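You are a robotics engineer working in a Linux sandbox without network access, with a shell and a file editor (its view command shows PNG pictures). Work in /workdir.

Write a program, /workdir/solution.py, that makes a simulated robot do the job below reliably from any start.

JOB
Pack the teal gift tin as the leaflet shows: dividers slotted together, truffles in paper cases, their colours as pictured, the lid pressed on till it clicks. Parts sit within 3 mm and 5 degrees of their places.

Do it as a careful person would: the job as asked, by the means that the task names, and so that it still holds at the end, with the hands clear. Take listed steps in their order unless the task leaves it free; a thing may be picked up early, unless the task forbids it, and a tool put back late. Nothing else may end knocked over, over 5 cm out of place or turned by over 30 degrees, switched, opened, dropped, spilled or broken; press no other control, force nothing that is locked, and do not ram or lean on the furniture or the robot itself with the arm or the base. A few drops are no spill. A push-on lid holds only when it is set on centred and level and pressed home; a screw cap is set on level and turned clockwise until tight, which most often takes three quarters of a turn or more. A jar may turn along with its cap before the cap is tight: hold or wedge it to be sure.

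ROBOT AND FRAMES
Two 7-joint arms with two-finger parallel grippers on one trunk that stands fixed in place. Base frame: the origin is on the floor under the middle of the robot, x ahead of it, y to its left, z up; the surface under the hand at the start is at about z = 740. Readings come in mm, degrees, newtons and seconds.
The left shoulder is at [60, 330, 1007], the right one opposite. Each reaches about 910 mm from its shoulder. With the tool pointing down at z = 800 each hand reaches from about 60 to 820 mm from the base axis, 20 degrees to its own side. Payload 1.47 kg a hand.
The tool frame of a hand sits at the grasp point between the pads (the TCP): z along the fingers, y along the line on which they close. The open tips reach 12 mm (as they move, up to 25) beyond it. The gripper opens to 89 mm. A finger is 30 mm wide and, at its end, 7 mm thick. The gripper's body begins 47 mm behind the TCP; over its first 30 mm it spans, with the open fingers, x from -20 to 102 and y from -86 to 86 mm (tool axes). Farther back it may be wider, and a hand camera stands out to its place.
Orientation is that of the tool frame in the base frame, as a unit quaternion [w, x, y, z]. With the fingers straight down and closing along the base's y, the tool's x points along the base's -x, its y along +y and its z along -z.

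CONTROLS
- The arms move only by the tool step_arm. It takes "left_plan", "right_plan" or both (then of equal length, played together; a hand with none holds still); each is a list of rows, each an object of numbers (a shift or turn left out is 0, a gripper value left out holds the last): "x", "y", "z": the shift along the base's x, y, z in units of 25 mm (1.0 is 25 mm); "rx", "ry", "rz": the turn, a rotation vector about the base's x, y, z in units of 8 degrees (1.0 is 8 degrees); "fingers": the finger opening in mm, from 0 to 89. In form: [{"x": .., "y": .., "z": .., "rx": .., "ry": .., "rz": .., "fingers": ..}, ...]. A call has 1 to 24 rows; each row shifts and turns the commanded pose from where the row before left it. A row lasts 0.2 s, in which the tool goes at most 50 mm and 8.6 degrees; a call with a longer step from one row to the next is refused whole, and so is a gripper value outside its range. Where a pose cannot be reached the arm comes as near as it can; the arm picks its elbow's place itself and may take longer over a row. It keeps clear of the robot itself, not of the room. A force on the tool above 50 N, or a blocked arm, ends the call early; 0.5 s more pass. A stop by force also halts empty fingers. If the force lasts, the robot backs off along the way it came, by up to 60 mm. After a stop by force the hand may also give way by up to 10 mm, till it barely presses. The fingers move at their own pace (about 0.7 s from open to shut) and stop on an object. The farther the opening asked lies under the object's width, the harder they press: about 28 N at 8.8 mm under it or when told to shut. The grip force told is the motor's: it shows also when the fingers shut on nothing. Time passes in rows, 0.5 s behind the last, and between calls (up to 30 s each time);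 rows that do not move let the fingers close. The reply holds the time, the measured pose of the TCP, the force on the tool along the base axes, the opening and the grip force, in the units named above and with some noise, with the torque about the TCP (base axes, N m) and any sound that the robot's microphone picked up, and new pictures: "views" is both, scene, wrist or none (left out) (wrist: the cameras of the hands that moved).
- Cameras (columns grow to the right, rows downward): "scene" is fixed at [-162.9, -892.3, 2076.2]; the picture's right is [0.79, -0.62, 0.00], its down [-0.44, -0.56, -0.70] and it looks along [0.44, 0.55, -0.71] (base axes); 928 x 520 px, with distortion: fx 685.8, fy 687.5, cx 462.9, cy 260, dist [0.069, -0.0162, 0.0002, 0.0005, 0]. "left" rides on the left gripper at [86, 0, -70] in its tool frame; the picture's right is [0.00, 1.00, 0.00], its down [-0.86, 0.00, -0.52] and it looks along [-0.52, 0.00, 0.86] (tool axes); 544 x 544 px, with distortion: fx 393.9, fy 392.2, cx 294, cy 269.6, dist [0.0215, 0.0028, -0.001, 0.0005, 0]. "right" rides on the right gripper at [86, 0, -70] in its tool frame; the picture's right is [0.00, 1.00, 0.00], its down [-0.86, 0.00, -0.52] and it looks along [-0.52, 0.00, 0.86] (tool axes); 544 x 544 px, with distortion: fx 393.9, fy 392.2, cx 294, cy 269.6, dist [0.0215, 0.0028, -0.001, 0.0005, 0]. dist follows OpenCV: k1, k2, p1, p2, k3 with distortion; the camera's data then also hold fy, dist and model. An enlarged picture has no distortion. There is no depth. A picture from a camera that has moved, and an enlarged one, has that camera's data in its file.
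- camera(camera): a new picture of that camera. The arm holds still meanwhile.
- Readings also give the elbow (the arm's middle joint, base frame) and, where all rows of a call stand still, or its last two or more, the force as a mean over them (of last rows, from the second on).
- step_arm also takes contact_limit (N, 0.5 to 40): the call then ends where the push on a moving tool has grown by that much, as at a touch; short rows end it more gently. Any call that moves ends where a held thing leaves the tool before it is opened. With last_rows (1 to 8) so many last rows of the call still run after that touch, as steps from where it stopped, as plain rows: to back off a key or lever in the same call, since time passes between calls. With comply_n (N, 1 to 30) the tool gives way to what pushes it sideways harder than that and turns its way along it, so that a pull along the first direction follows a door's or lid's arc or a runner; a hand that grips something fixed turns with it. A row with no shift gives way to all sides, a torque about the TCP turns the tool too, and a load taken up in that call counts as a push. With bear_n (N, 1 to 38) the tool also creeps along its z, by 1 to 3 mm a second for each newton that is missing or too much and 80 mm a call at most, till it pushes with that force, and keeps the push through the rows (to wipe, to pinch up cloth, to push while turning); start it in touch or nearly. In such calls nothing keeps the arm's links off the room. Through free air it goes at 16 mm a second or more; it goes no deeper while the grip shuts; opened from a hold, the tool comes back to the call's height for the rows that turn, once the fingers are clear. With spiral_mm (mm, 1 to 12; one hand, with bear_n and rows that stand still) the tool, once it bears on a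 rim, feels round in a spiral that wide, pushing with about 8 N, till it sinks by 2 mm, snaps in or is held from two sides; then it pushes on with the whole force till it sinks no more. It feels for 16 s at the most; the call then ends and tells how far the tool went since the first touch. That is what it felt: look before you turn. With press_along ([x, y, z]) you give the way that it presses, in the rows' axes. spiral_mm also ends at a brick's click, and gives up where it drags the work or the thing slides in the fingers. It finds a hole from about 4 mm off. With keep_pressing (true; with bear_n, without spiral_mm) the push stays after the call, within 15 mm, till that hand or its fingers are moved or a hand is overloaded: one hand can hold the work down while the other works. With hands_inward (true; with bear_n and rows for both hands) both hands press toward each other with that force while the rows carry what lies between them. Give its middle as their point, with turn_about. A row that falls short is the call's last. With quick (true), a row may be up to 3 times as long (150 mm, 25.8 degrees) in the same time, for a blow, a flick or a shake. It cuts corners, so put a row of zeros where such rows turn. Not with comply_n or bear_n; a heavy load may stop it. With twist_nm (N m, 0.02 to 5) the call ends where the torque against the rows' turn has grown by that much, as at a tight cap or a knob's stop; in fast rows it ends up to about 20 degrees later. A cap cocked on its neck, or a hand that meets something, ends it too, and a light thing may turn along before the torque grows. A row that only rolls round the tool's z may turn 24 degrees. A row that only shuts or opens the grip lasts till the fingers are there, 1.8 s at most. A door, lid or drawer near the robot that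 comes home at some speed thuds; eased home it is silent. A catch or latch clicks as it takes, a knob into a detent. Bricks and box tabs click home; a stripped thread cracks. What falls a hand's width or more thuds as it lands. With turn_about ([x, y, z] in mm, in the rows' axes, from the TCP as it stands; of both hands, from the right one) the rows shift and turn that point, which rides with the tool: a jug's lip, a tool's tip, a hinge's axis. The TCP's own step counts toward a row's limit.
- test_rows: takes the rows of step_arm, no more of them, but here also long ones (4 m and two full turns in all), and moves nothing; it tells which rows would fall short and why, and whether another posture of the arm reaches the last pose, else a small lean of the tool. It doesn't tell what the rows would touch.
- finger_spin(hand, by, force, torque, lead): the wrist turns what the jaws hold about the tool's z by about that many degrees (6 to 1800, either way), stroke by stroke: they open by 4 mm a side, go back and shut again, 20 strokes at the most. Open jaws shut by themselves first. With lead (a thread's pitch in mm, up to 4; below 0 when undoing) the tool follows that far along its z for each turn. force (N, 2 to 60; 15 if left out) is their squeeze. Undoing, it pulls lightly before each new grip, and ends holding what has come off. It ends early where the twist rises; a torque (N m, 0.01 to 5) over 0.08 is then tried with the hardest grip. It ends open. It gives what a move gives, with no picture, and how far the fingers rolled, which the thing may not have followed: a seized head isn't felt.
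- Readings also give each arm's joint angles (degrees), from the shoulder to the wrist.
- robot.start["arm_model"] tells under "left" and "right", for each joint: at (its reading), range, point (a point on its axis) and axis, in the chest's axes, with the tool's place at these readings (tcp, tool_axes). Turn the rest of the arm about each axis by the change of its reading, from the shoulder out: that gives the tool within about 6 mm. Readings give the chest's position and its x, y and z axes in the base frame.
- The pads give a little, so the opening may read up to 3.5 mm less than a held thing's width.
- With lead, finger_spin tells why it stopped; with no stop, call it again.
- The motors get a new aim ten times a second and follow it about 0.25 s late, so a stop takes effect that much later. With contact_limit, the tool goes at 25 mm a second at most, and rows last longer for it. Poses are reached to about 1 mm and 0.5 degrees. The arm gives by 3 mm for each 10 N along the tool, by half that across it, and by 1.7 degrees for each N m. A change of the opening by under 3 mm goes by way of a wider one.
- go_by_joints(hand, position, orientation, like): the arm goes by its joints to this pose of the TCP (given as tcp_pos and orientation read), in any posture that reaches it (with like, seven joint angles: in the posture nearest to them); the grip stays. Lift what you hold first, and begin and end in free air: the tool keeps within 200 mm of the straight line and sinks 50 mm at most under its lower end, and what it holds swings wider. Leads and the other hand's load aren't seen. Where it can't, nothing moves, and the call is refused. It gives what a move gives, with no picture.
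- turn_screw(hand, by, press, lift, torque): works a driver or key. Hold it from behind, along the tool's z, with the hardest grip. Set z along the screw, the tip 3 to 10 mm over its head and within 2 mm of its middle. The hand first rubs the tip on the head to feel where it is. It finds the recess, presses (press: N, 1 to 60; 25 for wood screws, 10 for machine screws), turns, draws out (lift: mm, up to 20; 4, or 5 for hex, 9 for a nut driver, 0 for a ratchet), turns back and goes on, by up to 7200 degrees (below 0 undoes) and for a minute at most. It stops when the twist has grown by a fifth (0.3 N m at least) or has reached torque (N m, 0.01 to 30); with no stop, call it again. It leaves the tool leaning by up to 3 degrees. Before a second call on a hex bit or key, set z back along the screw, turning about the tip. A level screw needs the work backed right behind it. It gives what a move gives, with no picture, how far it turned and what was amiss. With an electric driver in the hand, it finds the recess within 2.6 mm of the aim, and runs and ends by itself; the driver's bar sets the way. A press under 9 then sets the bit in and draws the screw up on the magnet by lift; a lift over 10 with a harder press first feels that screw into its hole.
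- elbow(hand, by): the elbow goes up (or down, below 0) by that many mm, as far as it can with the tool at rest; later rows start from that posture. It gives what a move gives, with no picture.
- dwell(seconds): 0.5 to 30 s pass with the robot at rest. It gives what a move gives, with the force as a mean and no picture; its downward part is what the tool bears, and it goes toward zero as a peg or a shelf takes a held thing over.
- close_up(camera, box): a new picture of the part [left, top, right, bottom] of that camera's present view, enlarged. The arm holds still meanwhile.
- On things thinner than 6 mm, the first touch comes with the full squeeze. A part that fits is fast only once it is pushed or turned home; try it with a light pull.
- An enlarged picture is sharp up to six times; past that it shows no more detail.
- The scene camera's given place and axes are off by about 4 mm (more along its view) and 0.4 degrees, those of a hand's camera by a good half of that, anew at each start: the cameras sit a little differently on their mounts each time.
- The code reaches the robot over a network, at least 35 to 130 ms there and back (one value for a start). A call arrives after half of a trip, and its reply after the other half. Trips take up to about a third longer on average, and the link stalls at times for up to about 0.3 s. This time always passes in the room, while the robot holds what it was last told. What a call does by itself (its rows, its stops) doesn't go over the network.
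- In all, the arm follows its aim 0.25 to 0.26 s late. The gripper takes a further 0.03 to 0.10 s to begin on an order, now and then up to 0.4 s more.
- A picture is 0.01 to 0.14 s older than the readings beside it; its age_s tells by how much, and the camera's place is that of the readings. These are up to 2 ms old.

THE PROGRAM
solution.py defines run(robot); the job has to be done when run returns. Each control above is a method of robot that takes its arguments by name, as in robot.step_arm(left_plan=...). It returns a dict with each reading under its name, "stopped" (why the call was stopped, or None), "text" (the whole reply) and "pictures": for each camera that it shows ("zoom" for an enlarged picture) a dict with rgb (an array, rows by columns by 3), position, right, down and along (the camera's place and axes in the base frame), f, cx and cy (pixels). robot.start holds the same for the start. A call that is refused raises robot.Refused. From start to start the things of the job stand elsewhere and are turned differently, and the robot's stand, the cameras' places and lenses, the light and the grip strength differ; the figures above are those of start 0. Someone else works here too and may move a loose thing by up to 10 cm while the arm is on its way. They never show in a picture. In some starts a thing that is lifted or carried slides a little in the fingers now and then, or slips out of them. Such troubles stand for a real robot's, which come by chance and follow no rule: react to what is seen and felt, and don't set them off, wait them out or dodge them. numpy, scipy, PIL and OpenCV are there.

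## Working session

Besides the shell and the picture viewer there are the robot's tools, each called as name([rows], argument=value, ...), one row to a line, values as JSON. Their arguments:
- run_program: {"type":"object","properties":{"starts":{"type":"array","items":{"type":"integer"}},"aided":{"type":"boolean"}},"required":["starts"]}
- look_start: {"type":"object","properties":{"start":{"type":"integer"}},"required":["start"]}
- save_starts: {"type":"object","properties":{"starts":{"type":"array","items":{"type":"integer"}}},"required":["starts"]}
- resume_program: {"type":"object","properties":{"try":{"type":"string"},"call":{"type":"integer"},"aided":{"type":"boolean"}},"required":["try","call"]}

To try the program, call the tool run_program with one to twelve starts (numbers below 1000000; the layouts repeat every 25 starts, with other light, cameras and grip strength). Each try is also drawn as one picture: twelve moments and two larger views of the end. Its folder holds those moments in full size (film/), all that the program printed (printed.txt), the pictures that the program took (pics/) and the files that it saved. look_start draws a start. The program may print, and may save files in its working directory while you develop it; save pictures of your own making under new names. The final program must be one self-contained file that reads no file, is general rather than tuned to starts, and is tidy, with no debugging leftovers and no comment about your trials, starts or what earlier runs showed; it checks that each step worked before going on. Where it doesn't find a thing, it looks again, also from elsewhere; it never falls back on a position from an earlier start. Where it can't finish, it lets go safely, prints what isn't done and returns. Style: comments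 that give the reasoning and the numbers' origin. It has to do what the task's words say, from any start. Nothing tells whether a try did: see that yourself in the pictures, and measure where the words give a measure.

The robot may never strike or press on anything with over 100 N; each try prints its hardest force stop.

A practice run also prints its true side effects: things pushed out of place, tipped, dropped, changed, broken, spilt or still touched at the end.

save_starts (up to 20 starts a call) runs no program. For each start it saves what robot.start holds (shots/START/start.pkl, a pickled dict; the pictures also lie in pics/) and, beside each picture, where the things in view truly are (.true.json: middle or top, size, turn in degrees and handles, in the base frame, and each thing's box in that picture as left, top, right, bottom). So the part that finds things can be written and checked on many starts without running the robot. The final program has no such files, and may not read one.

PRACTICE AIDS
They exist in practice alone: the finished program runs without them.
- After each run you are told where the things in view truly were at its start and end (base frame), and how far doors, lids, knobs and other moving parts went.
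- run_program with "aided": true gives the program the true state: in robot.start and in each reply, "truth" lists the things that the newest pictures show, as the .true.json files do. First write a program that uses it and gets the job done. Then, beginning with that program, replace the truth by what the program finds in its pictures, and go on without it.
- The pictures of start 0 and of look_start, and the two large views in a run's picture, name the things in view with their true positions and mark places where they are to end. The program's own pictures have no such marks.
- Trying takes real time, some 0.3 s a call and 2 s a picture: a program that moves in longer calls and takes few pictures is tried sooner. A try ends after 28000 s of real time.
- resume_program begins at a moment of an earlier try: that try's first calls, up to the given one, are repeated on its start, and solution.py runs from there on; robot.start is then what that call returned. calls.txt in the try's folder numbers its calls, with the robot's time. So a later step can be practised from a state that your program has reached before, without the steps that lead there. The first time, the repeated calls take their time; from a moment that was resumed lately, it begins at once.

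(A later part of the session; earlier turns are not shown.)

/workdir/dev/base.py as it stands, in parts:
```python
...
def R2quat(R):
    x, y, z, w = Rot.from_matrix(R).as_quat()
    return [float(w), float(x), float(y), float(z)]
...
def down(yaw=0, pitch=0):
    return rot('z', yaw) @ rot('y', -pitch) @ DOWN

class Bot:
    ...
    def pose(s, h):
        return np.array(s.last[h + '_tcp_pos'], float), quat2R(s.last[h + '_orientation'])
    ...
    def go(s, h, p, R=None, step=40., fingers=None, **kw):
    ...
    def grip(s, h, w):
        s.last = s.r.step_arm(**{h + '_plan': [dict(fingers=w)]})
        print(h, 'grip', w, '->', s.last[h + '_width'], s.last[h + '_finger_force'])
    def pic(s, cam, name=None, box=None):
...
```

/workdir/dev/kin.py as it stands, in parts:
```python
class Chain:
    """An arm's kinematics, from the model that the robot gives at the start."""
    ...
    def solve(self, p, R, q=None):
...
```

```bash
cd /workdir/runs/005_start5; head -42 printed.txt | cut -c1-220; python3 -c "
import cv2,numpy as np
f=lambda n:cv2.imread(n+'.png')
a=np.vstack([np.hstack([f('side89'),f('side0'),f('own0')]),np.hstack([f('front0'),f('front24'),f('front89')])])
cv2.imwrite('/workdir/v/a.png',np.clip((a/255.)**0.6*255,0,255).astype(np.uint8))
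"
```

```text
jgo [400, -400, 1000] [-11.63 -25.11   0.   135.67   0.01  69.44 -11.63] -> [ 399.7 -400.  1000.3] [-10.4, -25.1, -1.2, 135.6, -0.3, 69.6, -11.3] 3.4s None [0.23 0.11 0.  ] fk [ 399.59 -400.09 1000.15]
jgo [560, 100, 950] [24.69 16.08  0.   99.35  0.01 64.56 24.68] -> [560.2 100.3 949.4] [25.6, 16.1, -1.1, 99.5, 0.4, 64.3, 24.5] 3.8s None [-0.11 -0.11  0.23] fk [560.39 100.3  949.09]
time: 7.2
left_tcp_pos: [560.2, 100.3, 949.4]
left_orientation: [0.001, 1.0, 0.002, 0.001]
left_contact_force: [0.3, 0.0, -0.2]
left_torque: [-0.01, 0.0, 0.02]
left_width: 89.0
left_finger_force: 0.1
left_joint angles: [25.6, 16.1, -1.1, 99.5, 0.4, 64.3, 24.5]
left_elbow: [179.6, 271.5, 1276.6]
right_tcp_pos: [400.1, -399.9, 1000.1]
right_orientation: [-0.002, 1.0, 0.001, -0.001]
right_contact_force: [-0.4, 0.5, -0.2]
right_torque: [0.0, 0.0, 0.0]
right_width: 88.7
right_finger_force: 0.1
right_joint angles: [-10.3, -25.0, -1.2, 135.6, -0.3, 69.6, -11.4]
right_elbow: [-16.8, -316.1, 1291.1]
chest position: [0.1, -0.1, 1006.9]
chest axes: [[1.0, 0.0, -0.0001], [0.0, 1.0, 0.0], [0.0001, 0.0, 1.0]]
1 {} {} [559.8 100.1 949.6] [-0.11 -0.11  0.11] 89.0 0.0 [0.1, -0.2, -0.9] 0.80s None
1 {} {} [559.9 100.1 949.6] [-0.11 -0.11  0.11] 89.0 0.0 [0.0, -0.1, -0.2] 0.70s None
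1 {} {} [559.9 100.1 949.6] [-0.11 -0.11  0.11] 89.0 0.1 [0.3, -0.1, -0.6] 0.80s None
1 {'x': 0.02} {} [559.9 100.1 949.6] [-0.11 -0.11  0.11] 89.0 0.0 [-0.2, -0.2, 0.5] 0.70s None
1 {'x': 0.02} {} [560.9  99.7 949.6] [-0.11 -0.11  0.11] 89.0 0.2 [-0.2, 0.0, 0.3] 0.80s None
1 {'x': 0.02} {} [560.9  99.7 949.8] [-0.11 -0.11  0.11] 89.0 0.1 [0.1, -0.6, 0.0] 0.70s None
1 {'x': 0.02} {} [562.3 100.6 949.8] [-0.11 -0.11  0.11] 89.0 0.1 [0.1, -0.3, 0.4] 0.80s None
1 {} {} [562.2 100.5 949.9] [-0.11 -0.11  0.11] 89.0 0.1 [-0.8, -0.1, 0.0] 0.70s None
1 {} {} [562.2 100.5 949.9] [-0.11 -0.11  0.11] 89.0 0.1 [-0.1, -0.2, 0.5] 0.80s None
3 {'y': 1.6} {} [562.1 219.4 950.6] [-0.11 -0.11  0.  ] 89.0 0.1 [-0.4, -0.3, -0.4] 1.90s None
1 {} {} [562.  220.7 950.6] [-0.11 -0.11  0.11] 89.0 0.0 [0.3, -0.1, -0.3] 1.50s None
1 {} {} [562.  220.6 950.7] [-0.11 -0.11  0.11] 89.0 0.0 [0.2, 0.7, -0.8] 0.70s None
1 {} {} [562.  220.6 950.7] [-0.11 -0.11  0.11] 89.0 0.0 [-0.1, -0.6, 0.1] 0.80s None
5 {'y': -1.6} {} [561.3 100.  950.1] [-0.11 -0.11  0.  ] 89.0 0.1 [0.6, 0.3, 0.3] 1.50s None
[561.2 100.2 950.1]
1 {'rz': 0.03} {} [561.3 100.2 950.1] [-0.11 -0.11  0.11] 89.0 0.1 [1.4, -0.5, -0.5] 0.70s None
1 {'rz': 0.03} {} [561.3 100.2 950.1] [-0.11 -0.11  0.57] 89.0 0.1 [0.2, -0.1, 0.3] 0.70s None
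1 {'rz': 0.03} {} [561.3 100.2 950.1] [-0.11 -0.11  0.46] 89.0 0.0 [-0.1, 0.0, 0.8] 0.80s None
1 {'rz': -0.09} {} [561.3 100.2 950.1] [-0.11 -0.11  0.  ] 89.0 0.2 [-0.3, 1.0, 0.1] 0.70s None
jgo [500, 60, 930] [ 31.52  10.7    0.   110.01   0.01  59.28  31.52] -> [499.6  60.  930. ] [29.2, 10.6, 2.5, 110.3, -0.6, 59.0, 32.0] 1.0s None [-0.11 -0.23  0.11] fk [499.59  60.26 929.25]
[[-0.   -1.    0.  ]
```

View /workdir/v/a.png

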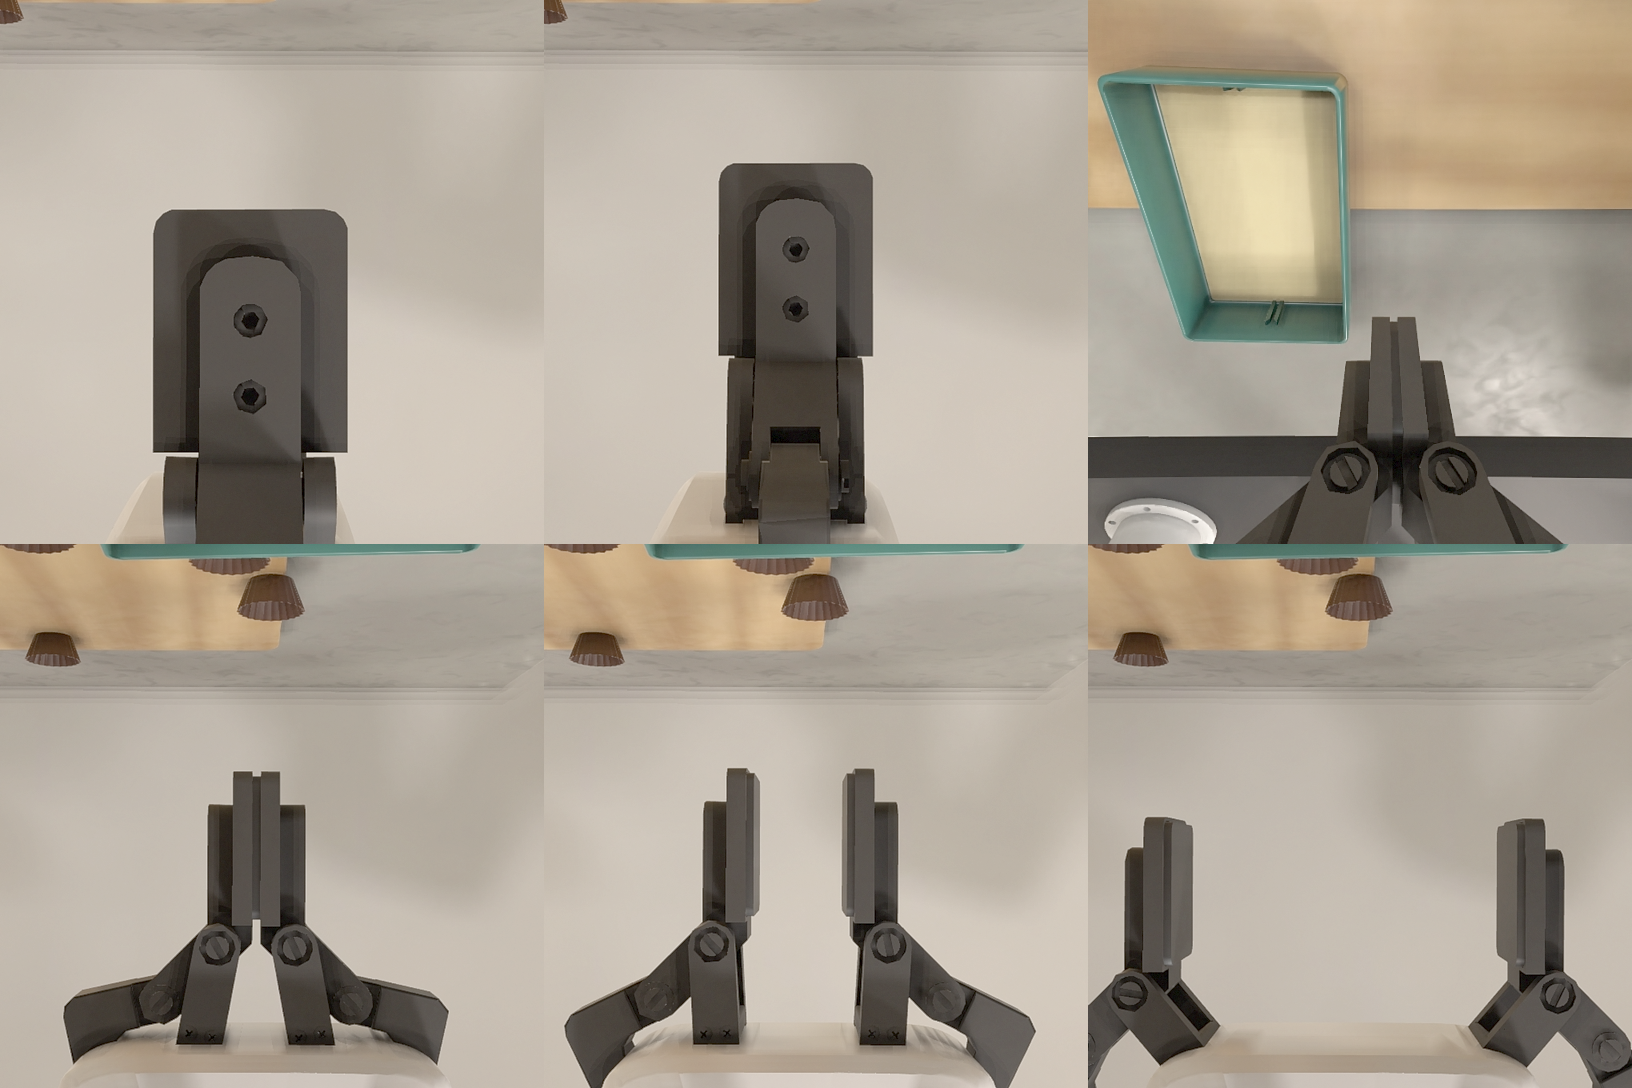

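```bash
cd /workdir; cat >> dev/base.py <<'E'

    def jgo(s, h, p, R):
        if not hasattr(s, 'ch'):
            s.ch = {k: Chain(s.r.start['arm_model'][k], np.array(s.r.start['chest position'])) for k in ('left', 'right')}
        q = s.ch[h].solve(np.array(p, float), R)
        s.last = s.r.go_by_joints(hand=h, position=[float(v) for v in p], orientation=R2quat(R), like=[float(v) for v in q])
        print('jgo', h, np.round(p, 1), s.last[h + '_tcp_pos'], s.last[h + '_joint angles'], s.last['stopped'])
    def jlook(s, h, target, dist, R):
        cam = np.array([86, 0, -70.]); al = np.array([-0.518, 0, 0.855])
        s.jgo(h, np.array(target) - R @ (cam + al * dist), R)
    def zoom(s, h, P, z, name):
        p, R = s.pose(h)
        X = R.T @ (np.array(P) - p) - [86, 0, -70]
        d = X @ [-0.518, 0, 0.855]
        u = 294 + 393 * X[1] / d; v = 270 + 393 * (X @ [-0.855, 0, -0.518]) / d
        r = 272 / z
        u = min(max(u, r), 544 - r); v = min(max(v, r), 544 - r)
        return s.pic(h, name, [int(u - r), int(v - r), int(u + r), int(v + r)])
    def truth(s, names=None, h='scene'):
        r = s.r.camera(camera=h); s.last = r
        for t in r['truth']['things'] if isinstance(r['truth'], dict) else r['truth']:
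            if names is None or any(n in t['name'] for n in names): print('   ', t['name'], t['centre'], t['yaw'], t['tilt'])
E
cat > dev/e3.py <<'E'
def run(robot):
    np.set_printoptions(suppress=True,precision=2,linewidth=150)
    b = Bot(robot)
    b.jgo('right',[400,-400,1000],down(180))
    T=np.array([539,10,754.])
    # tin from several sides
    for i,(yaw,pitch,d) in enumerate([(180,0,230),(90,0,230),(-90,0,230),(20,0,230),(180,-31,230),(90,-31,230)]):
        b.jlook('left',T+[0,0,35],d,down(yaw,pitch))
        b.zoom('left',T+[0,0,35],1.5,'tin%d'%i)
    # rib
    rib=T+[0,77,12]
    b.jlook('left',rib,200,down(90,20)); b.zoom('left',rib,6,'ribA')
    b.jlook('left',rib,200,down(90,-25)); b.zoom('left',rib,6,'ribB')
    b.jlook('left',rib,200,down(150,10)); b.zoom('left',rib,6,'ribC')
    # dividers
    b.jlook('left',[745,225,778],220,down(15,25)); b.zoom('left',[745,251,778],6,'ldA'); b.zoom('left',[745,290,772],6,'ldB');b.zoom('left',[709,225,772],2,'ldC')
    b.jlook('left',[673,225,771],200,down(15,25)); b.zoom('left',[673,225,771],6,'sdA');b.zoom('left',[673,265,771],6,'sdB')
    b.jlook('left',[700,225,771],200,down(-90,0)); b.zoom('left',[709,225,771],2,'sdC'); b.zoom('left',[673,260,761],6,'sdD')
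    b.jlook('left',[699,10,771],200,down(0,25)); b.zoom('left',[699,10,775],6,'lidA');b.zoom('left',[645,85,765],6,'lidB'); b.zoom('left',[699,10,765],1.3,'lidC')
    # inside grip
    C=np.array([568,252,754.])
    b.jgo('left',C+[0,0,100],down(180))
    b.grip('left',0)
    b.go('left',C+[0,0,25+19+5],down(180))
    b.pic('left','in0')
    b.go('left',C+[0,0,25],down(180),step=5,contact_limit=2)
    b.pic('left','in1')
    b.truth(['case'])
    b.go('left',C+[0,0,25+13],down(180),step=5)
    for w in (4,8,12,16,20):
        b.grip('left',w); print(b.last['left_contact_force'])
    b.pic('left','in2')
    b.go('left',C+[0,0,80],down(180),step=10)
    b.pic('left','in3')
    b.truth(['case'])
E
cat dev/base.py dev/kin.py dev/e3.py > solution.py
```

```text
(no output)
```

run_program(starts=[23], aided=true)

```text
start 23: the program crashed; ended at 58 s after 40 calls; force stops 0; side effects: tin case3 is still touched; picture: runs/006_start23/film.png
truly, at the start (base frame, mm): gift tin middle [539.0, 10.0, 776.0], turned -90.0 degrees; long divider middle [745.0, 225.0, 771.0], turned -90.0 degrees; short divider middle [673.0, 225.0, 771.0], turned -90.0 degrees; short divider middle [709.0, 225.0, 771.0], turned -90.0 degrees; paper case middle [436.0, 106.0, 763.0], turned 80.0 degrees; dark truffle middle [664.0, -167.0, 774.0], turned -90.0 degrees; paper case middle [442.0, 209.0, 763.0], turned 108.0 degrees; coconut truffle middle [604.0, -167.0, 774.0], turned -40.0 degrees; paper case middle [546.0, 366.0, 763.0], turned 135.0 degrees; pistachio truffle middle [664.0, -283.0, 774.0], turned 10.0 degrees; paper case middle [568.0, 252.0, 763.0], turned -37.0 degrees; pistachio truffle middle [604.0, -225.0, 774.0], turned 60.0 degrees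; paper case middle [445.0, 321.0, 763.0], turned 121.0 degrees; coconut truffle middle [604.0, -283.0, 774.0], turned 110.0 degrees; paper case middle [654.0, 351.0, 763.0], turned -90.0 degrees; dark truffle middle [664.0, -225.0, 774.0], turned 160.0 degrees
truly, at the end (base frame, mm): gift tin middle [539.0, 10.0, 776.0], turned -90.0 degrees; paper case middle [436.0, 106.0, 763.0], turned 80.0 degrees; paper case middle [442.0, 209.0, 763.0], turned 108.0 degrees; paper case middle [546.0, 366.0, 763.0], turned 135.0 degrees; pistachio truffle middle [664.0, -283.0, 774.0], turned 10.0 degrees; paper case middle [567.0, 252.0, 764.0], turned -38.0 degrees; paper case middle [445.0, 321.0, 763.0], turned 121.0 degrees; coconut truffle middle [604.0, -283.0, 774.0], turned 110.0 degrees; clear lid middle [699.0, 10.0, 771.0], turned -90.0 degrees; card holder middle [709.0, 225.0, 760.0], turned -90.0 degrees; beech pastry board middle [614.0, 10.0, 747.0], turned -90.0 degrees; shallow dish middle [634.0, -225.0, 764.0], turned -90.0 degrees; gift tin leaflet middle [896.0, 10.0, 873.0], turned -90.0 degrees
39.   43.1 915.6] [539.3, 43.2, 916.2] [33.1, 19.3, -2.5, 100.5, 1.0, 60.1, 120.1] None
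jgo left [507.9  -1.3 915.6] [507.9, -1.7, 916.1] [33.5, 19.1, 3.4, 101.0, -1.1, 59.8, -122.7] None
jgo left [502.2  10.  914.6] [502.4, 9.9, 914.8] [44.9, 6.2, -5.3, 126.9, -41.6, 28.8, 73.7] None
jgo left [539.   46.8 914.6] [539.4, 46.5, 914.7] [19.7, 13.1, 2.4, 115.1, 40.0, 46.8, -94.7] None
jgo left [539.   35.9 854.9] [539.7, 36.0, 855.1] [37.4, 33.7, 0.3, 88.4, -16.7, 71.2, -45.0] None
jgo left [539.  113.7 865. ] [538.9, 113.9, 865.4] [16.5, 14.3, 0.3, 120.1, 35.9, 43.8, -99.1] None
jgo left [569.2  69.6 862.4] [569.8, 69.5, 862.4] [26.7, 33.4, 0.6, 86.6, -0.8, 70.1, -2.4] None
jgo left [672.3 205.5 873.2] [672.2, 205.7, 873.2] [10.3, 23.4, 3.2, 109.8, -28.7, 27.5, -128.8] None
jgo left [616.4 209.8 855.1] [616.1, 210.3, 854.4] [12.2, 16.6, 1.0, 123.1, -34.3, 21.4, -121.8] None
jgo left [700.  242.6 872. ] [700.0, 242.4, 872.3] [8.9, 39.8, -1.7, 76.1, 1.2, 64.1, 97.1] None
jgo left [640.4  10.  855.1] [640.4, 10.2, 855.4] [28.8, 31.7, 2.5, 99.7, -28.7, 30.0, -126.5] None
jgo left [568. 252. 854.] [567.3, 251.9, 853.6] [9.7, 16.1, -1.1, 116.2, 0.7, 47.7, 8.2] None
left grip 0 -> 0.0 22.9
left go [568. 252. 803.] -> [568.9 252.3 803.1] rot err 0.23 [9.8, 21.8, -1.1, 117.6, 0.3, 40.6, 8.6] F [-0.5, -0.3, 0.2]
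stopped stopped in row 5 (left hand): the force on the tool changed by as much as was asked; the commanded pose now lies on the row's line, as far along as the tool got
left go [568. 252. 779.] -> [567.3 251.2 788.3] rot err 0.23 [9.9, 23.3, -1.0, 118.3, 0.3, 38.5, 8.7] F [0.2, -0.2, 0.1]
    paper case [436.0, 106.0, 763.0] 80.0 0
    paper case [442.0, 209.0, 763.0] 108.0 0
    paper case [546.0, 366.0, 763.0] 135.0 0
    paper case [567.0, 252.0, 764.0] -38.0 1
    paper case [445.0, 321.0, 763.0] 121.0 0
Traceback (most recent call last):
  File "solution.py", line 151, in run
    b.go('left',C+[0,0,25+13],down(180),step=5)
    ~~~~^^^^^^^^^^^^^^^^^^^^^^^^^^^^^^^^^^^^^^^
  File "solution.py", line 30, in go
    p0, R0 = s.pose(h)
             ~~~~~~^^^
  File "solution.py", line 23, in pose
    return np.array(s.last[h + '_tcp_pos'], float), quat2R(s.last[h + '_orientation'])
                    ~~~~~~^^^^^^^^^^^^^^^^
KeyError: 'left_tcp_pos'
```

```bash
cd /workdir/runs/006_start23; cat > /workdir/dev/mont.py <<'E'
import sys,cv2,numpy as np,os
# usage: mont.py out ncols gamma size files...
out,nc,g,sz=sys.argv[1],int(sys.argv[2]),float(sys.argv[3]),int(sys.argv[4])
ims=[]
for n in sys.argv[5:]:
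    im=cv2.imread(n if n.endswith(('.png','.jpg')) else n+'.png')
    s=sz/max(im.shape[:2]); im=cv2.resize(im,None,fx=s,fy=s,interpolation=cv2.INTER_AREA if s<1 else cv2.INTER_CUBIC)
    c=np.zeros((sz,sz,3),np.uint8); c[:im.shape[0],:im.shape[1]]=np.clip((im/255.)**g*255,0,255)[:sz,:sz]
    cv2.putText(c,os.path.basename(n).replace('.png',''),(4,14),0,.45,(0,255,255),1); ims.append(c)
while len(ims)%nc: ims.append(ims[0]*0)
cv2.imwrite('/workdir/v/'+out+'.png',np.vstack([np.hstack(ims[i:i+nc]) for i in range(0,len(ims),nc)]))
E
python3 /workdir/dev/mont.py a 3 0.7 544 ribA ribB ribC ldA ldB ldC; python3 /workdir/dev/mont.py b 3 0.7 544 sdA sdC sdD lidA lidB lidC;
```

```text
(no output)
```

View /workdir/v/a.png

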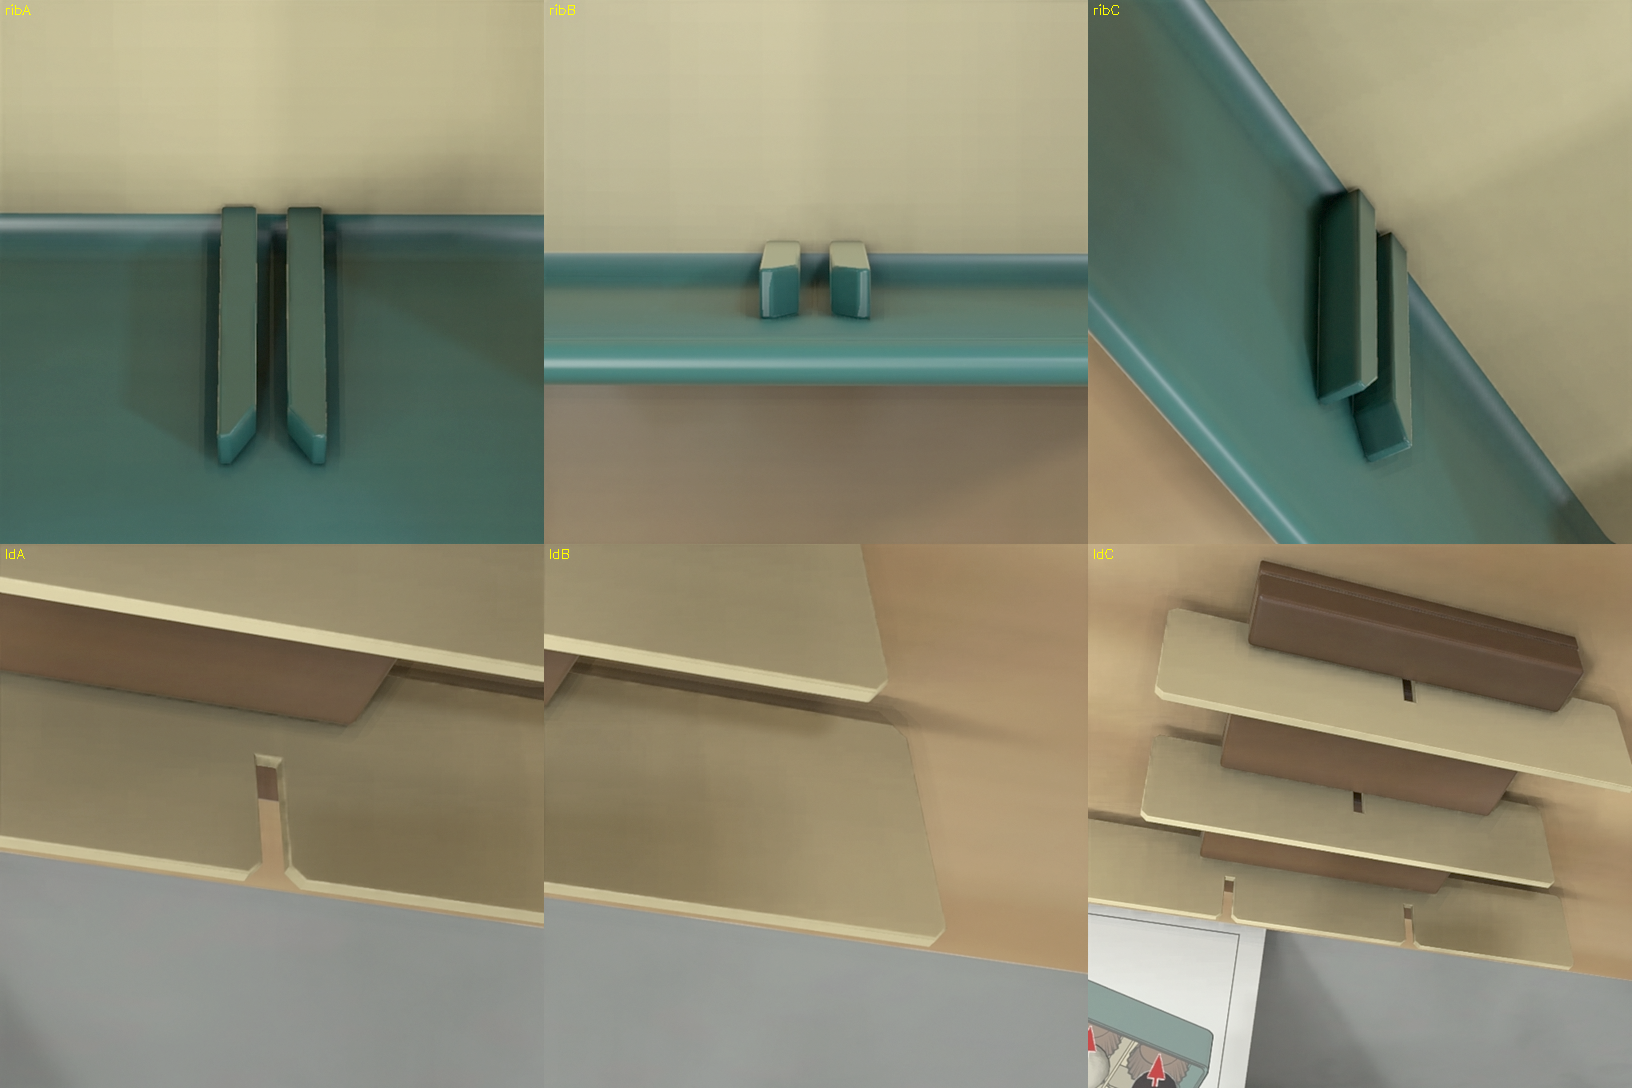

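View /workdir/v/b.png

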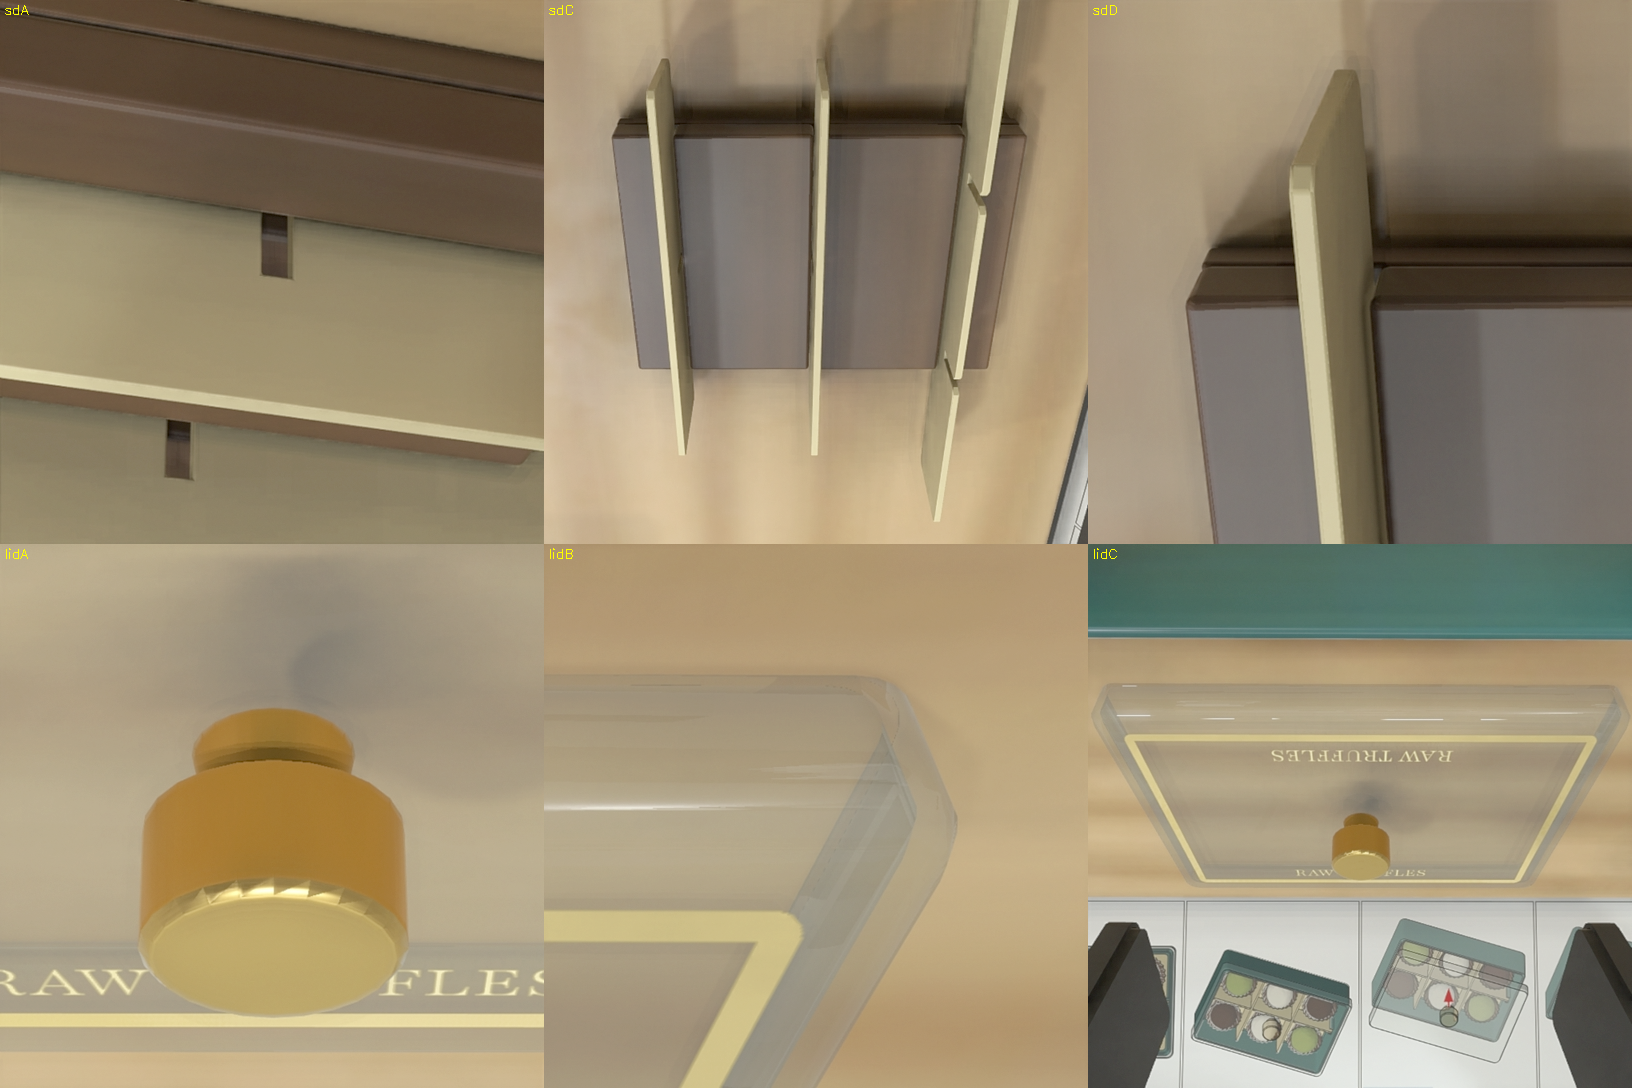

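```bash
cd /workdir
mkdir -p src; cat > src/a_head.py <<'E'
import numpy as np
import cv2
from scipy import ndimage, optimize
from scipy.spatial.transform import Rotation as Rot

UP = np.array([0., 0., 1.])
NATURAL = np.diag([1., -1., -1.])


class Trouble(Exception):
    """A step can't be done."""


def unit(v):
    v = np.array(v, float)
    return v / np.linalg.norm(v, axis=-1, keepdims=True)


def wrap(angle, period=360.):
    return (angle + period / 2) % period - period / 2


def turn(vector):
    """Rotation matrix of a rotation vector given in degrees."""
    return Rot.from_rotvec(np.array(vector, float), degrees=True).as_matrix()


def turn_of(R):
    return Rot.from_matrix(R).as_rotvec(degrees=True)


def yawed(yaw):
    return turn([0, 0, yaw])


def heading(v):
    return np.degrees(np.arctan2(v[1], v[0]))


def tool(yaw, pitch=0., roll=0.):
    """Fingers down with the camera's side toward `yaw`; `pitch` swings the fingertips toward that side."""
    return yawed(yaw) @ turn([roll, -pitch, 0]) @ NATURAL


def swing_between(a, b):
    """The shortest turn that takes direction a to direction b."""
    axis = np.cross(a, b)
    size = np.linalg.norm(axis)
    return np.eye(3) if size < 1e-9 else turn(axis / size * np.degrees(np.arctan2(size, np.dot(a, b))))


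def split(R):
    """Undo tool(): the yaw, and the lean as a rotation vector in the yawed frame."""
    upright = swing_between(R[:, 2], -UP) @ R
    yaw = heading(upright[:, 0])
    return yaw, turn_of(yawed(-yaw) @ R @ NATURAL)


def tip_length(opening):
    """How far the fingertips reach beyond the TCP: they swing on 55 mm links."""
    return np.sqrt(55. ** 2 - ((opening - 18.) / 2) ** 2) - 30.
E
cat > src/b_arm.py <<'E'
class Chain:
    """An arm's kinematics, from the model that the robot gives at the start."""

    def __init__(self, model, chest):
        self.at = np.array(model['at'], float)
        self.limits = np.array(model['range'], float)
        self.points = np.array(model['point'], float) + chest
        self.axes = unit(model['axis'])
        self.tcp = np.array(model['tcp'], float) + chest
        self.tool = Rot.from_matrix(np.array(model['tool_axes'], float).T).as_matrix()
        self.shoulder = self.points[0]

    def forward(self, q):
        R, t = np.eye(3), np.zeros(3)
        points, axes = [], []
        for p, a, T in zip(self.points, self.axes, turn(self.axes * (q - self.at)[:, None])):
            points.append(R @ p + t)
            axes.append(R @ a)
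            R, t = R @ T, t + R @ (p - T @ p)
        return R @ self.tcp + t, R @ self.tool, np.array(points), np.array(axes)

    def azimuth(self, p):
        return heading(p - self.shoulder)

    def solve(self, p, R):
        """Joint angles for a pose with the elbow straight up (joint 3 at zero), or None."""
        q = np.array([self.azimuth(p - 250 * R[:, 2]) * self.axes[0][2], 20, 0, 95, 0, 65, 0.])
        _, R0, _, axes = self.forward(q)
        q[6] = np.degrees(np.arctan2(np.cross(R0[:, 0], R[:, 0]) @ axes[6], R0[:, 0] @ R[:, 0]))
        free = [0, 1, 3, 4, 5, 6]
        for _ in range(25):
            p1, R1, points, axes = self.forward(q)
            error = np.r_[p - p1, 200 * np.radians(turn_of(R @ R1.T))]
            if np.linalg.norm(error) < 0.5:
                q[6] = wrap(q[6])
                return q
            J = np.vstack([np.cross(axes, p1 - points).T, 200 * axes.T])[:, free]
            step = np.degrees(np.linalg.solve(J.T @ J + 50 * np.eye(6), J.T @ error))
            q[free] += step * min(1, 20 / np.abs(step).max())
            q[3] = max(q[3], 26)            # the elbow is straight at 23 degrees
        return None

    def ease(self, p, R):
        """Degrees to spare before a stretched elbow or a joint's stop; below 0 the pose is out of reach."""
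        q = self.solve(p, R)
        if q is None:
            return -90.
        stops = np.minimum(q - self.limits[:, 0], self.limits[:, 1] - q)
        return min(q[3] - 35, stops.min() - 8)


class Hand:
    """One arm. Rows add up on the commanded pose, so that pose is tracked here as `aim`."""

    def __init__(self, robot, name):
        self.robot, self.name = robot, name
        self.chain = Chain(robot.start['arm_model'][name], np.array(robot.start['chest position']))
        self.read(robot.start)
        self.aim = (self.p, self.R)

    def read(self, reply):
        w, x, y, z = reply[self.name + '_orientation']
        self.p = np.array(reply[self.name + '_tcp_pos'], float)
        self.R = Rot.from_quat([x, y, z, w]).as_matrix()
        self.width = reply[self.name + '_width']
        self.squeeze = reply[self.name + '_finger_force']
        self.force = np.array(reply[self.name + '_contact_force'], float)
        self.joints = np.array(reply[self.name + '_joint angles'], float)
        self.reply = reply

    def play(self, rows, **options):
        self.read(self.robot.step_arm(**{self.name + '_plan': rows}, **options))
        return self.reply['stopped']

    def path(self, p, R, step):
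        """Poses from the aim to (p, R). The yaw goes the way round that keeps the wrist off its stop."""
        p0, R0 = self.aim
        (yaw0, lean0), (yaw1, lean1) = split(R0), split(R)
        yaw0, yaw1 = (self.chain.azimuth(q) + wrap(a - self.chain.azimuth(q)) for q, a in ((p0, yaw0), (p, yaw1)))
        if np.linalg.norm(turn_of(R @ R0.T)) < 10:
            yaw1 = yaw0 + wrap(yaw1 - yaw0)
        degrees = abs(yaw1 - yaw0) + np.linalg.norm(lean1 - lean0)
        n = int(max(1, np.ceil(np.linalg.norm(p - p0) / step), np.ceil(degrees / 8.4)))
        return [(p0 + s * (p - p0), yawed(yaw0 + s * (yaw1 - yaw0)) @ turn(lean0 + s * (lean1 - lean0)) @ NATURAL)
                for s in np.arange(1, n + 1) / n]

    def move(self, p, R=None, step=40., fingers=None, touch=None):
        """Go in a straight line, `step` mm a row. With `touch` (N), stop there and return True."""
        poses = self.path(np.array(p, float), self.aim[1] if R is None else R, step)
        options = {} if touch is None else {'contact_limit': touch}
        while poses:
            part, poses = poses[:24], poses[24:]
            start, rows = self.aim[0], []
            for q, S in part:
                numbers = np.r_[(q - self.aim[0]) / 25, turn_of(S @ self.aim[1].T) / 8]
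                rows.append(dict(zip(('x', 'y', 'z', 'rx', 'ry', 'rz'), map(float, numbers))))
                self.aim = (q, S)
            if fingers is not None:
                rows[0]['fingers'] = float(fingers)
            if self.play(rows, **options):
                way = unit(self.aim[0] - start + 1e-9)
                same = np.linalg.norm(turn_of(self.aim[1] @ self.R.T)) < 1
                self.aim = (start + way * ((self.p - start) @ way), self.aim[1] if same else self.R)
                return True
        return False

    def shift(self, d, **options):
        return self.move(self.aim[0] + d, **options)

    def grip(self, opening):
        self.play([{'fingers': float(opening)}])
        return self.width

    def jump(self, p, R):
        """Go by the joints, which also sets the elbow straight up."""
        x, y, z, w = map(float, Rot.from_matrix(R).as_quat())
        like = self.chain.solve(np.array(p, float), R)
        self.read(self.robot.go_by_joints(hand=self.name, position=[float(v) for v in p],
                                          orientation=[w, x, y, z], like=[float(v) for v in like]))
        self.aim = (np.array(p, float), R)
E
cat > dev/dbg.py <<'E'
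import pickle
np.set_printoptions(suppress=True,precision=2,linewidth=170)
def st(h,msg=''):
    r=h.reply
    snd=[l for l in r['text'].split('\n') if 'sound' in l or 'heard' in l or 'click' in l]
    print(msg,'t=%.1f'%r.get('time',-1),h.p,'aim',np.round(h.aim[0],1),'w',h.width,h.squeeze,'F',h.force,'T',r[h.name+'_torque'],(r['stopped'] or '')[:70],snd or '')
def snap(robot,cam,name,box=None):
    r=robot.close_up(camera=cam,box=box or [0,0,544,544]); p=r['pictures']['zoom']
    pickle.dump((p,{k:v for k,v in r.items() if k!='pictures'}),open(name+'.pkl','wb'))
    cv2.imwrite(name+'.png',p['rgb'][:,:,::-1]); return r
def truth(r,*names):
    T=r['truth']; T=T['things'] if isinstance(T,dict) else T
    print('    TRUE','; '.join('%s %s y%s t%s'%(t['name'],t['centre'],t['yaw'],t['tilt']) for t in T if any(n in t['name'] for n in names)))
E
cat > dev/e4.py <<'E'
def run(robot):
    L,Rh=Hand(robot,'left'),Hand(robot,'right')
    Rh.jump([400,-400,1000],tool(0))
    T=np.array([539,10,754.])
    def divider(name,P,grip_off,goal,yaw):
        L.move([P[0],P[1]+grip_off,860],tool(90),fingers=14)
        L.move([P[0],P[1]+grip_off,772+24.5],step=10,touch=3); st(L,'at')
        L.grip(0); st(L,'grip')
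        snap(robot,'left',name+'_grip')
        L.shift([0,0,15],step=5); st(L,'lift')
        L.shift([0,0,50]); st(L,'lift')
        R=tool(yaw); G=goal+R[:,0]*grip_off
        L.move([G[0],G[1],799+14+24.5+8],R); st(L,'over')
        truth(snap(robot,'left',name+'_over'),'divider','tin')
        L.move([G[0],G[1],754+14+24.5-1],step=4,touch=5); st(L,'in')
        truth(snap(robot,'left',name+'_in'),'divider','tin')
        L.grip(10); st(L,'open')
        L.shift([0,0,70]);
        truth(snap(robot,'left',name+'_done'),'divider','tin')
    L.jump([600,200,900],tool(90))
    divider('long',[745,225],0,T,90)
    divider('s1',[709,225],-24,T+[0,26,0],0)
    divider('s2',[673,225],-24,T+[0,-26,0],0)
    L.grip(0)
    for dy in (26,-26):
        L.move(T+[0,dy,80],tool(0))
        L.move(T+[0,dy,45],step=3,touch=8); st(L,'press')
        L.shift([0,0,60])
    truth(snap(robot,'left','pressed'),'divider','tin')
    C=np.array([568,252,754.])
    L.move(C+[0,0,100],tool(0),fingers=0)
    L.move(C+[0,0,24.5+13],step=5,touch=2); st(L,'in case')
    for w in (4,7,10,13,16,19):
        L.grip(w); st(L,'open %d'%w)
    truth(snap(robot,'left','c_in'),'case')
    L.shift([0,0,60],step=15); st(L,'lift')
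    truth(snap(robot,'left','c_up'),'case')
E
cat src/a_head.py src/b_arm.py dev/dbg.py dev/e4.py > solution.py
```

```text
(no output)
```

run_program(starts=[23], aided=true)

```text
start 23: the program ran to its end; ended at 89 s after 61 calls; force stops 0; side effects: tin case3 is still touched; picture: runs/007_start23/film.png
truly, at the start (base frame, mm): gift tin middle [539.0, 10.0, 776.0], turned -90.0 degrees; long divider middle [745.0, 225.0, 771.0], turned -90.0 degrees; short divider middle [673.0, 225.0, 771.0], turned -90.0 degrees; short divider middle [709.0, 225.0, 771.0], turned -90.0 degrees; paper case middle [436.0, 106.0, 763.0], turned 80.0 degrees; dark truffle middle [664.0, -167.0, 774.0], turned -90.0 degrees; paper case middle [442.0, 209.0, 763.0], turned 108.0 degrees; coconut truffle middle [604.0, -167.0, 774.0], turned -40.0 degrees; paper case middle [546.0, 366.0, 763.0], turned 135.0 degrees; pistachio truffle middle [664.0, -283.0, 774.0], turned 10.0 degrees; paper case middle [568.0, 252.0, 763.0], turned -37.0 degrees; pistachio truffle middle [604.0, -225.0, 774.0], turned 60.0 degrees; paper case middle [445.0, 321.0, 763.0], turned 121.0 degrees; coconut truffle middle [604.0, -283.0, 774.0], turned 110.0 degrees; paper case middle [654.0, 351.0, 763.0], turned -90.0 degrees; dark truffle middle [664.0, -225.0, 774.0], turned 160.0 degrees
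truly, at the end (base frame, mm): gift tin middle [539.0, 11.0, 776.0], turned -90.0 degrees; long divider middle [539.0, 11.0, 773.0], turned -90.0 degrees; short divider middle [641.0, 202.0, 755.0], turned -92.0 degrees; short divider middle [539.0, 36.0, 773.0], turned -179.0 degrees; paper case middle [436.0, 106.0, 763.0], turned 80.0 degrees; paper case middle [442.0, 209.0, 763.0], turned 108.0 degrees; paper case middle [546.0, 366.0, 763.0], turned 135.0 degrees; pistachio truffle middle [664.0, -283.0, 774.0], turned 10.0 degrees; paper case middle [569.0, 254.0, 824.0], turned -37.0 degrees; paper case middle [445.0, 321.0, 763.0], turned 121.0 degrees; coconut truffle middle [604.0, -283.0, 774.0], turned 110.0 degrees; paper case middle [654.0, 351.0, 763.0], turned -90.0 degrees; clear lid middle [699.0, 10.0, 771.0], turned -90.0 degrees; card holder middle [709.0, 225.0, 760.0], turned -90.0 degrees; beech pastry board middle [614.0, 10.0, 747.0], turned -90.0 degrees; shallow dish middle [634.0, -225.0, 764.0], turned -90.0 degrees
on the tool changed by as much 
    TRUE gift tin [539.0, 11.0, 776.0] y-90.0 t0; long divider [539.0, 11.0, 773.0] y-90.0 t0; short divider [641.0, 202.0, 755.0] y-92.0 t90; short divider [539.0, 36.0, 773.0] y-179.0 t0
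open t=62.6 [539.7  19.6 810.8] aim [540.2  18.6 811.9] w 10.2 0.1 F [ 1.  -1.4  0.7] T [-0.02, -0.05, -0.01]  
    TRUE gift tin [539.0, 11.0, 776.0] y-90.0 t0; long divider [539.0, 11.0, 773.0] y-90.0 t0; short divider [641.0, 202.0, 755.0] y-92.0 t90; short divider [539.0, 36.0, 773.0] y-179.0 t0
press t=69.1 [539.7  38.  810.4] aim [539.   36.  810.4] w 0.0 21.9 F [ 0.1 -0.2  1. ] T [0.0, 0.0, 0.0] stopped in row 10 (left hand): the force on the tool changed by as muc 
press t=73.8 [539.5 -14.3 810.4] aim [539.  -16.  810.4] w 0.0 21.8 F [-0.5  0.5  0.7] T [0.03, -0.01, 0.04] stopped in row 11 (left hand): the force on the tool changed by as muc 
    TRUE gift tin [539.0, 11.0, 776.0] y-90.0 t0; long divider [539.0, 11.0, 773.0] y-90.0 t0; short divider [641.0, 202.0, 755.0] y-92.0 t90; short divider [539.0, 36.0, 773.0] y-179.0 t0
in case t=80.1 [567.8 254.1 791.3] aim [568.  252.  791.5] w 0.0 22.8 F [-0.2 -0.2  0.6] T [-0.04, -0.02, 0.02]  
open 4 t=81.2 [568.1 253.6 791.4] aim [568.  252.  791.5] w 3.8 0.0 F [-0.5 -0.3 -0.2] T [0.02, -0.02, 0.01]  
open 7 t=82.0 [568.1 253.6 791.6] aim [568.  252.  791.5] w 7.4 0.0 F [0.  0.8 0.9] T [0.04, 0.02, -0.01]  
open 10 t=83.2 [568.1 253.6 791.6] aim [568.  252.  791.5] w 10.0 0.0 F [-0.2  0.6 -0.1] T [0.01, 0.0, -0.04]  
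open 13 t=84.5 [568.1 253.6 791.6] aim [568.  252.  791.5] w 12.8 0.1 F [ 0.4  0.3 -0.6] T [0.0, 0.02, 0.02]  
open 16 t=85.7 [568.1 253.6 791.6] aim [568.  252.  791.5] w 15.8 0.1 F [-0.1 -0.3  0.1] T [-0.01, -0.01, 0.02]  
open 19 t=87.0 [568.1 253.6 791.6] aim [568.  252.  791.5] w 19.2 0.0 F [ 0.3 -0.2 -0.2] T [0.0, 0.0, 0.03]  
    TRUE paper case [436.0, 106.0, 763.0] y80.0 t0; paper case [442.0, 209.0, 763.0] y108.0 t0; paper case [546.0, 366.0, 763.0] y135.0 t0; paper case [568.0, 254.0, 764.0] y-37.0 t0; paper case [445.0, 321.0, 763.0] y121.0 t0; paper case [654.0, 351.0, 763.0] y-90.0 t0
lift t=88.5 [568.6 253.9 852.2] aim [568.  252.  851.5] w 19.2 0.0 F [-0.3 -0.2  0. ] T [-0.01, 0.0, 0.01]  
    TRUE paper case [436.0, 106.0, 763.0] y80.0 t0; paper case [442.0, 209.0, 763.0] y108.0 t0; paper case [546.0, 366.0, 763.0] y135.0 t0; paper case [569.0, 254.0, 824.0] y-37.0 t0; paper case [445.0, 321.0, 763.0] y121.0 t0; paper case [654.0, 351.0, 763.0] y-90.0 t0
```

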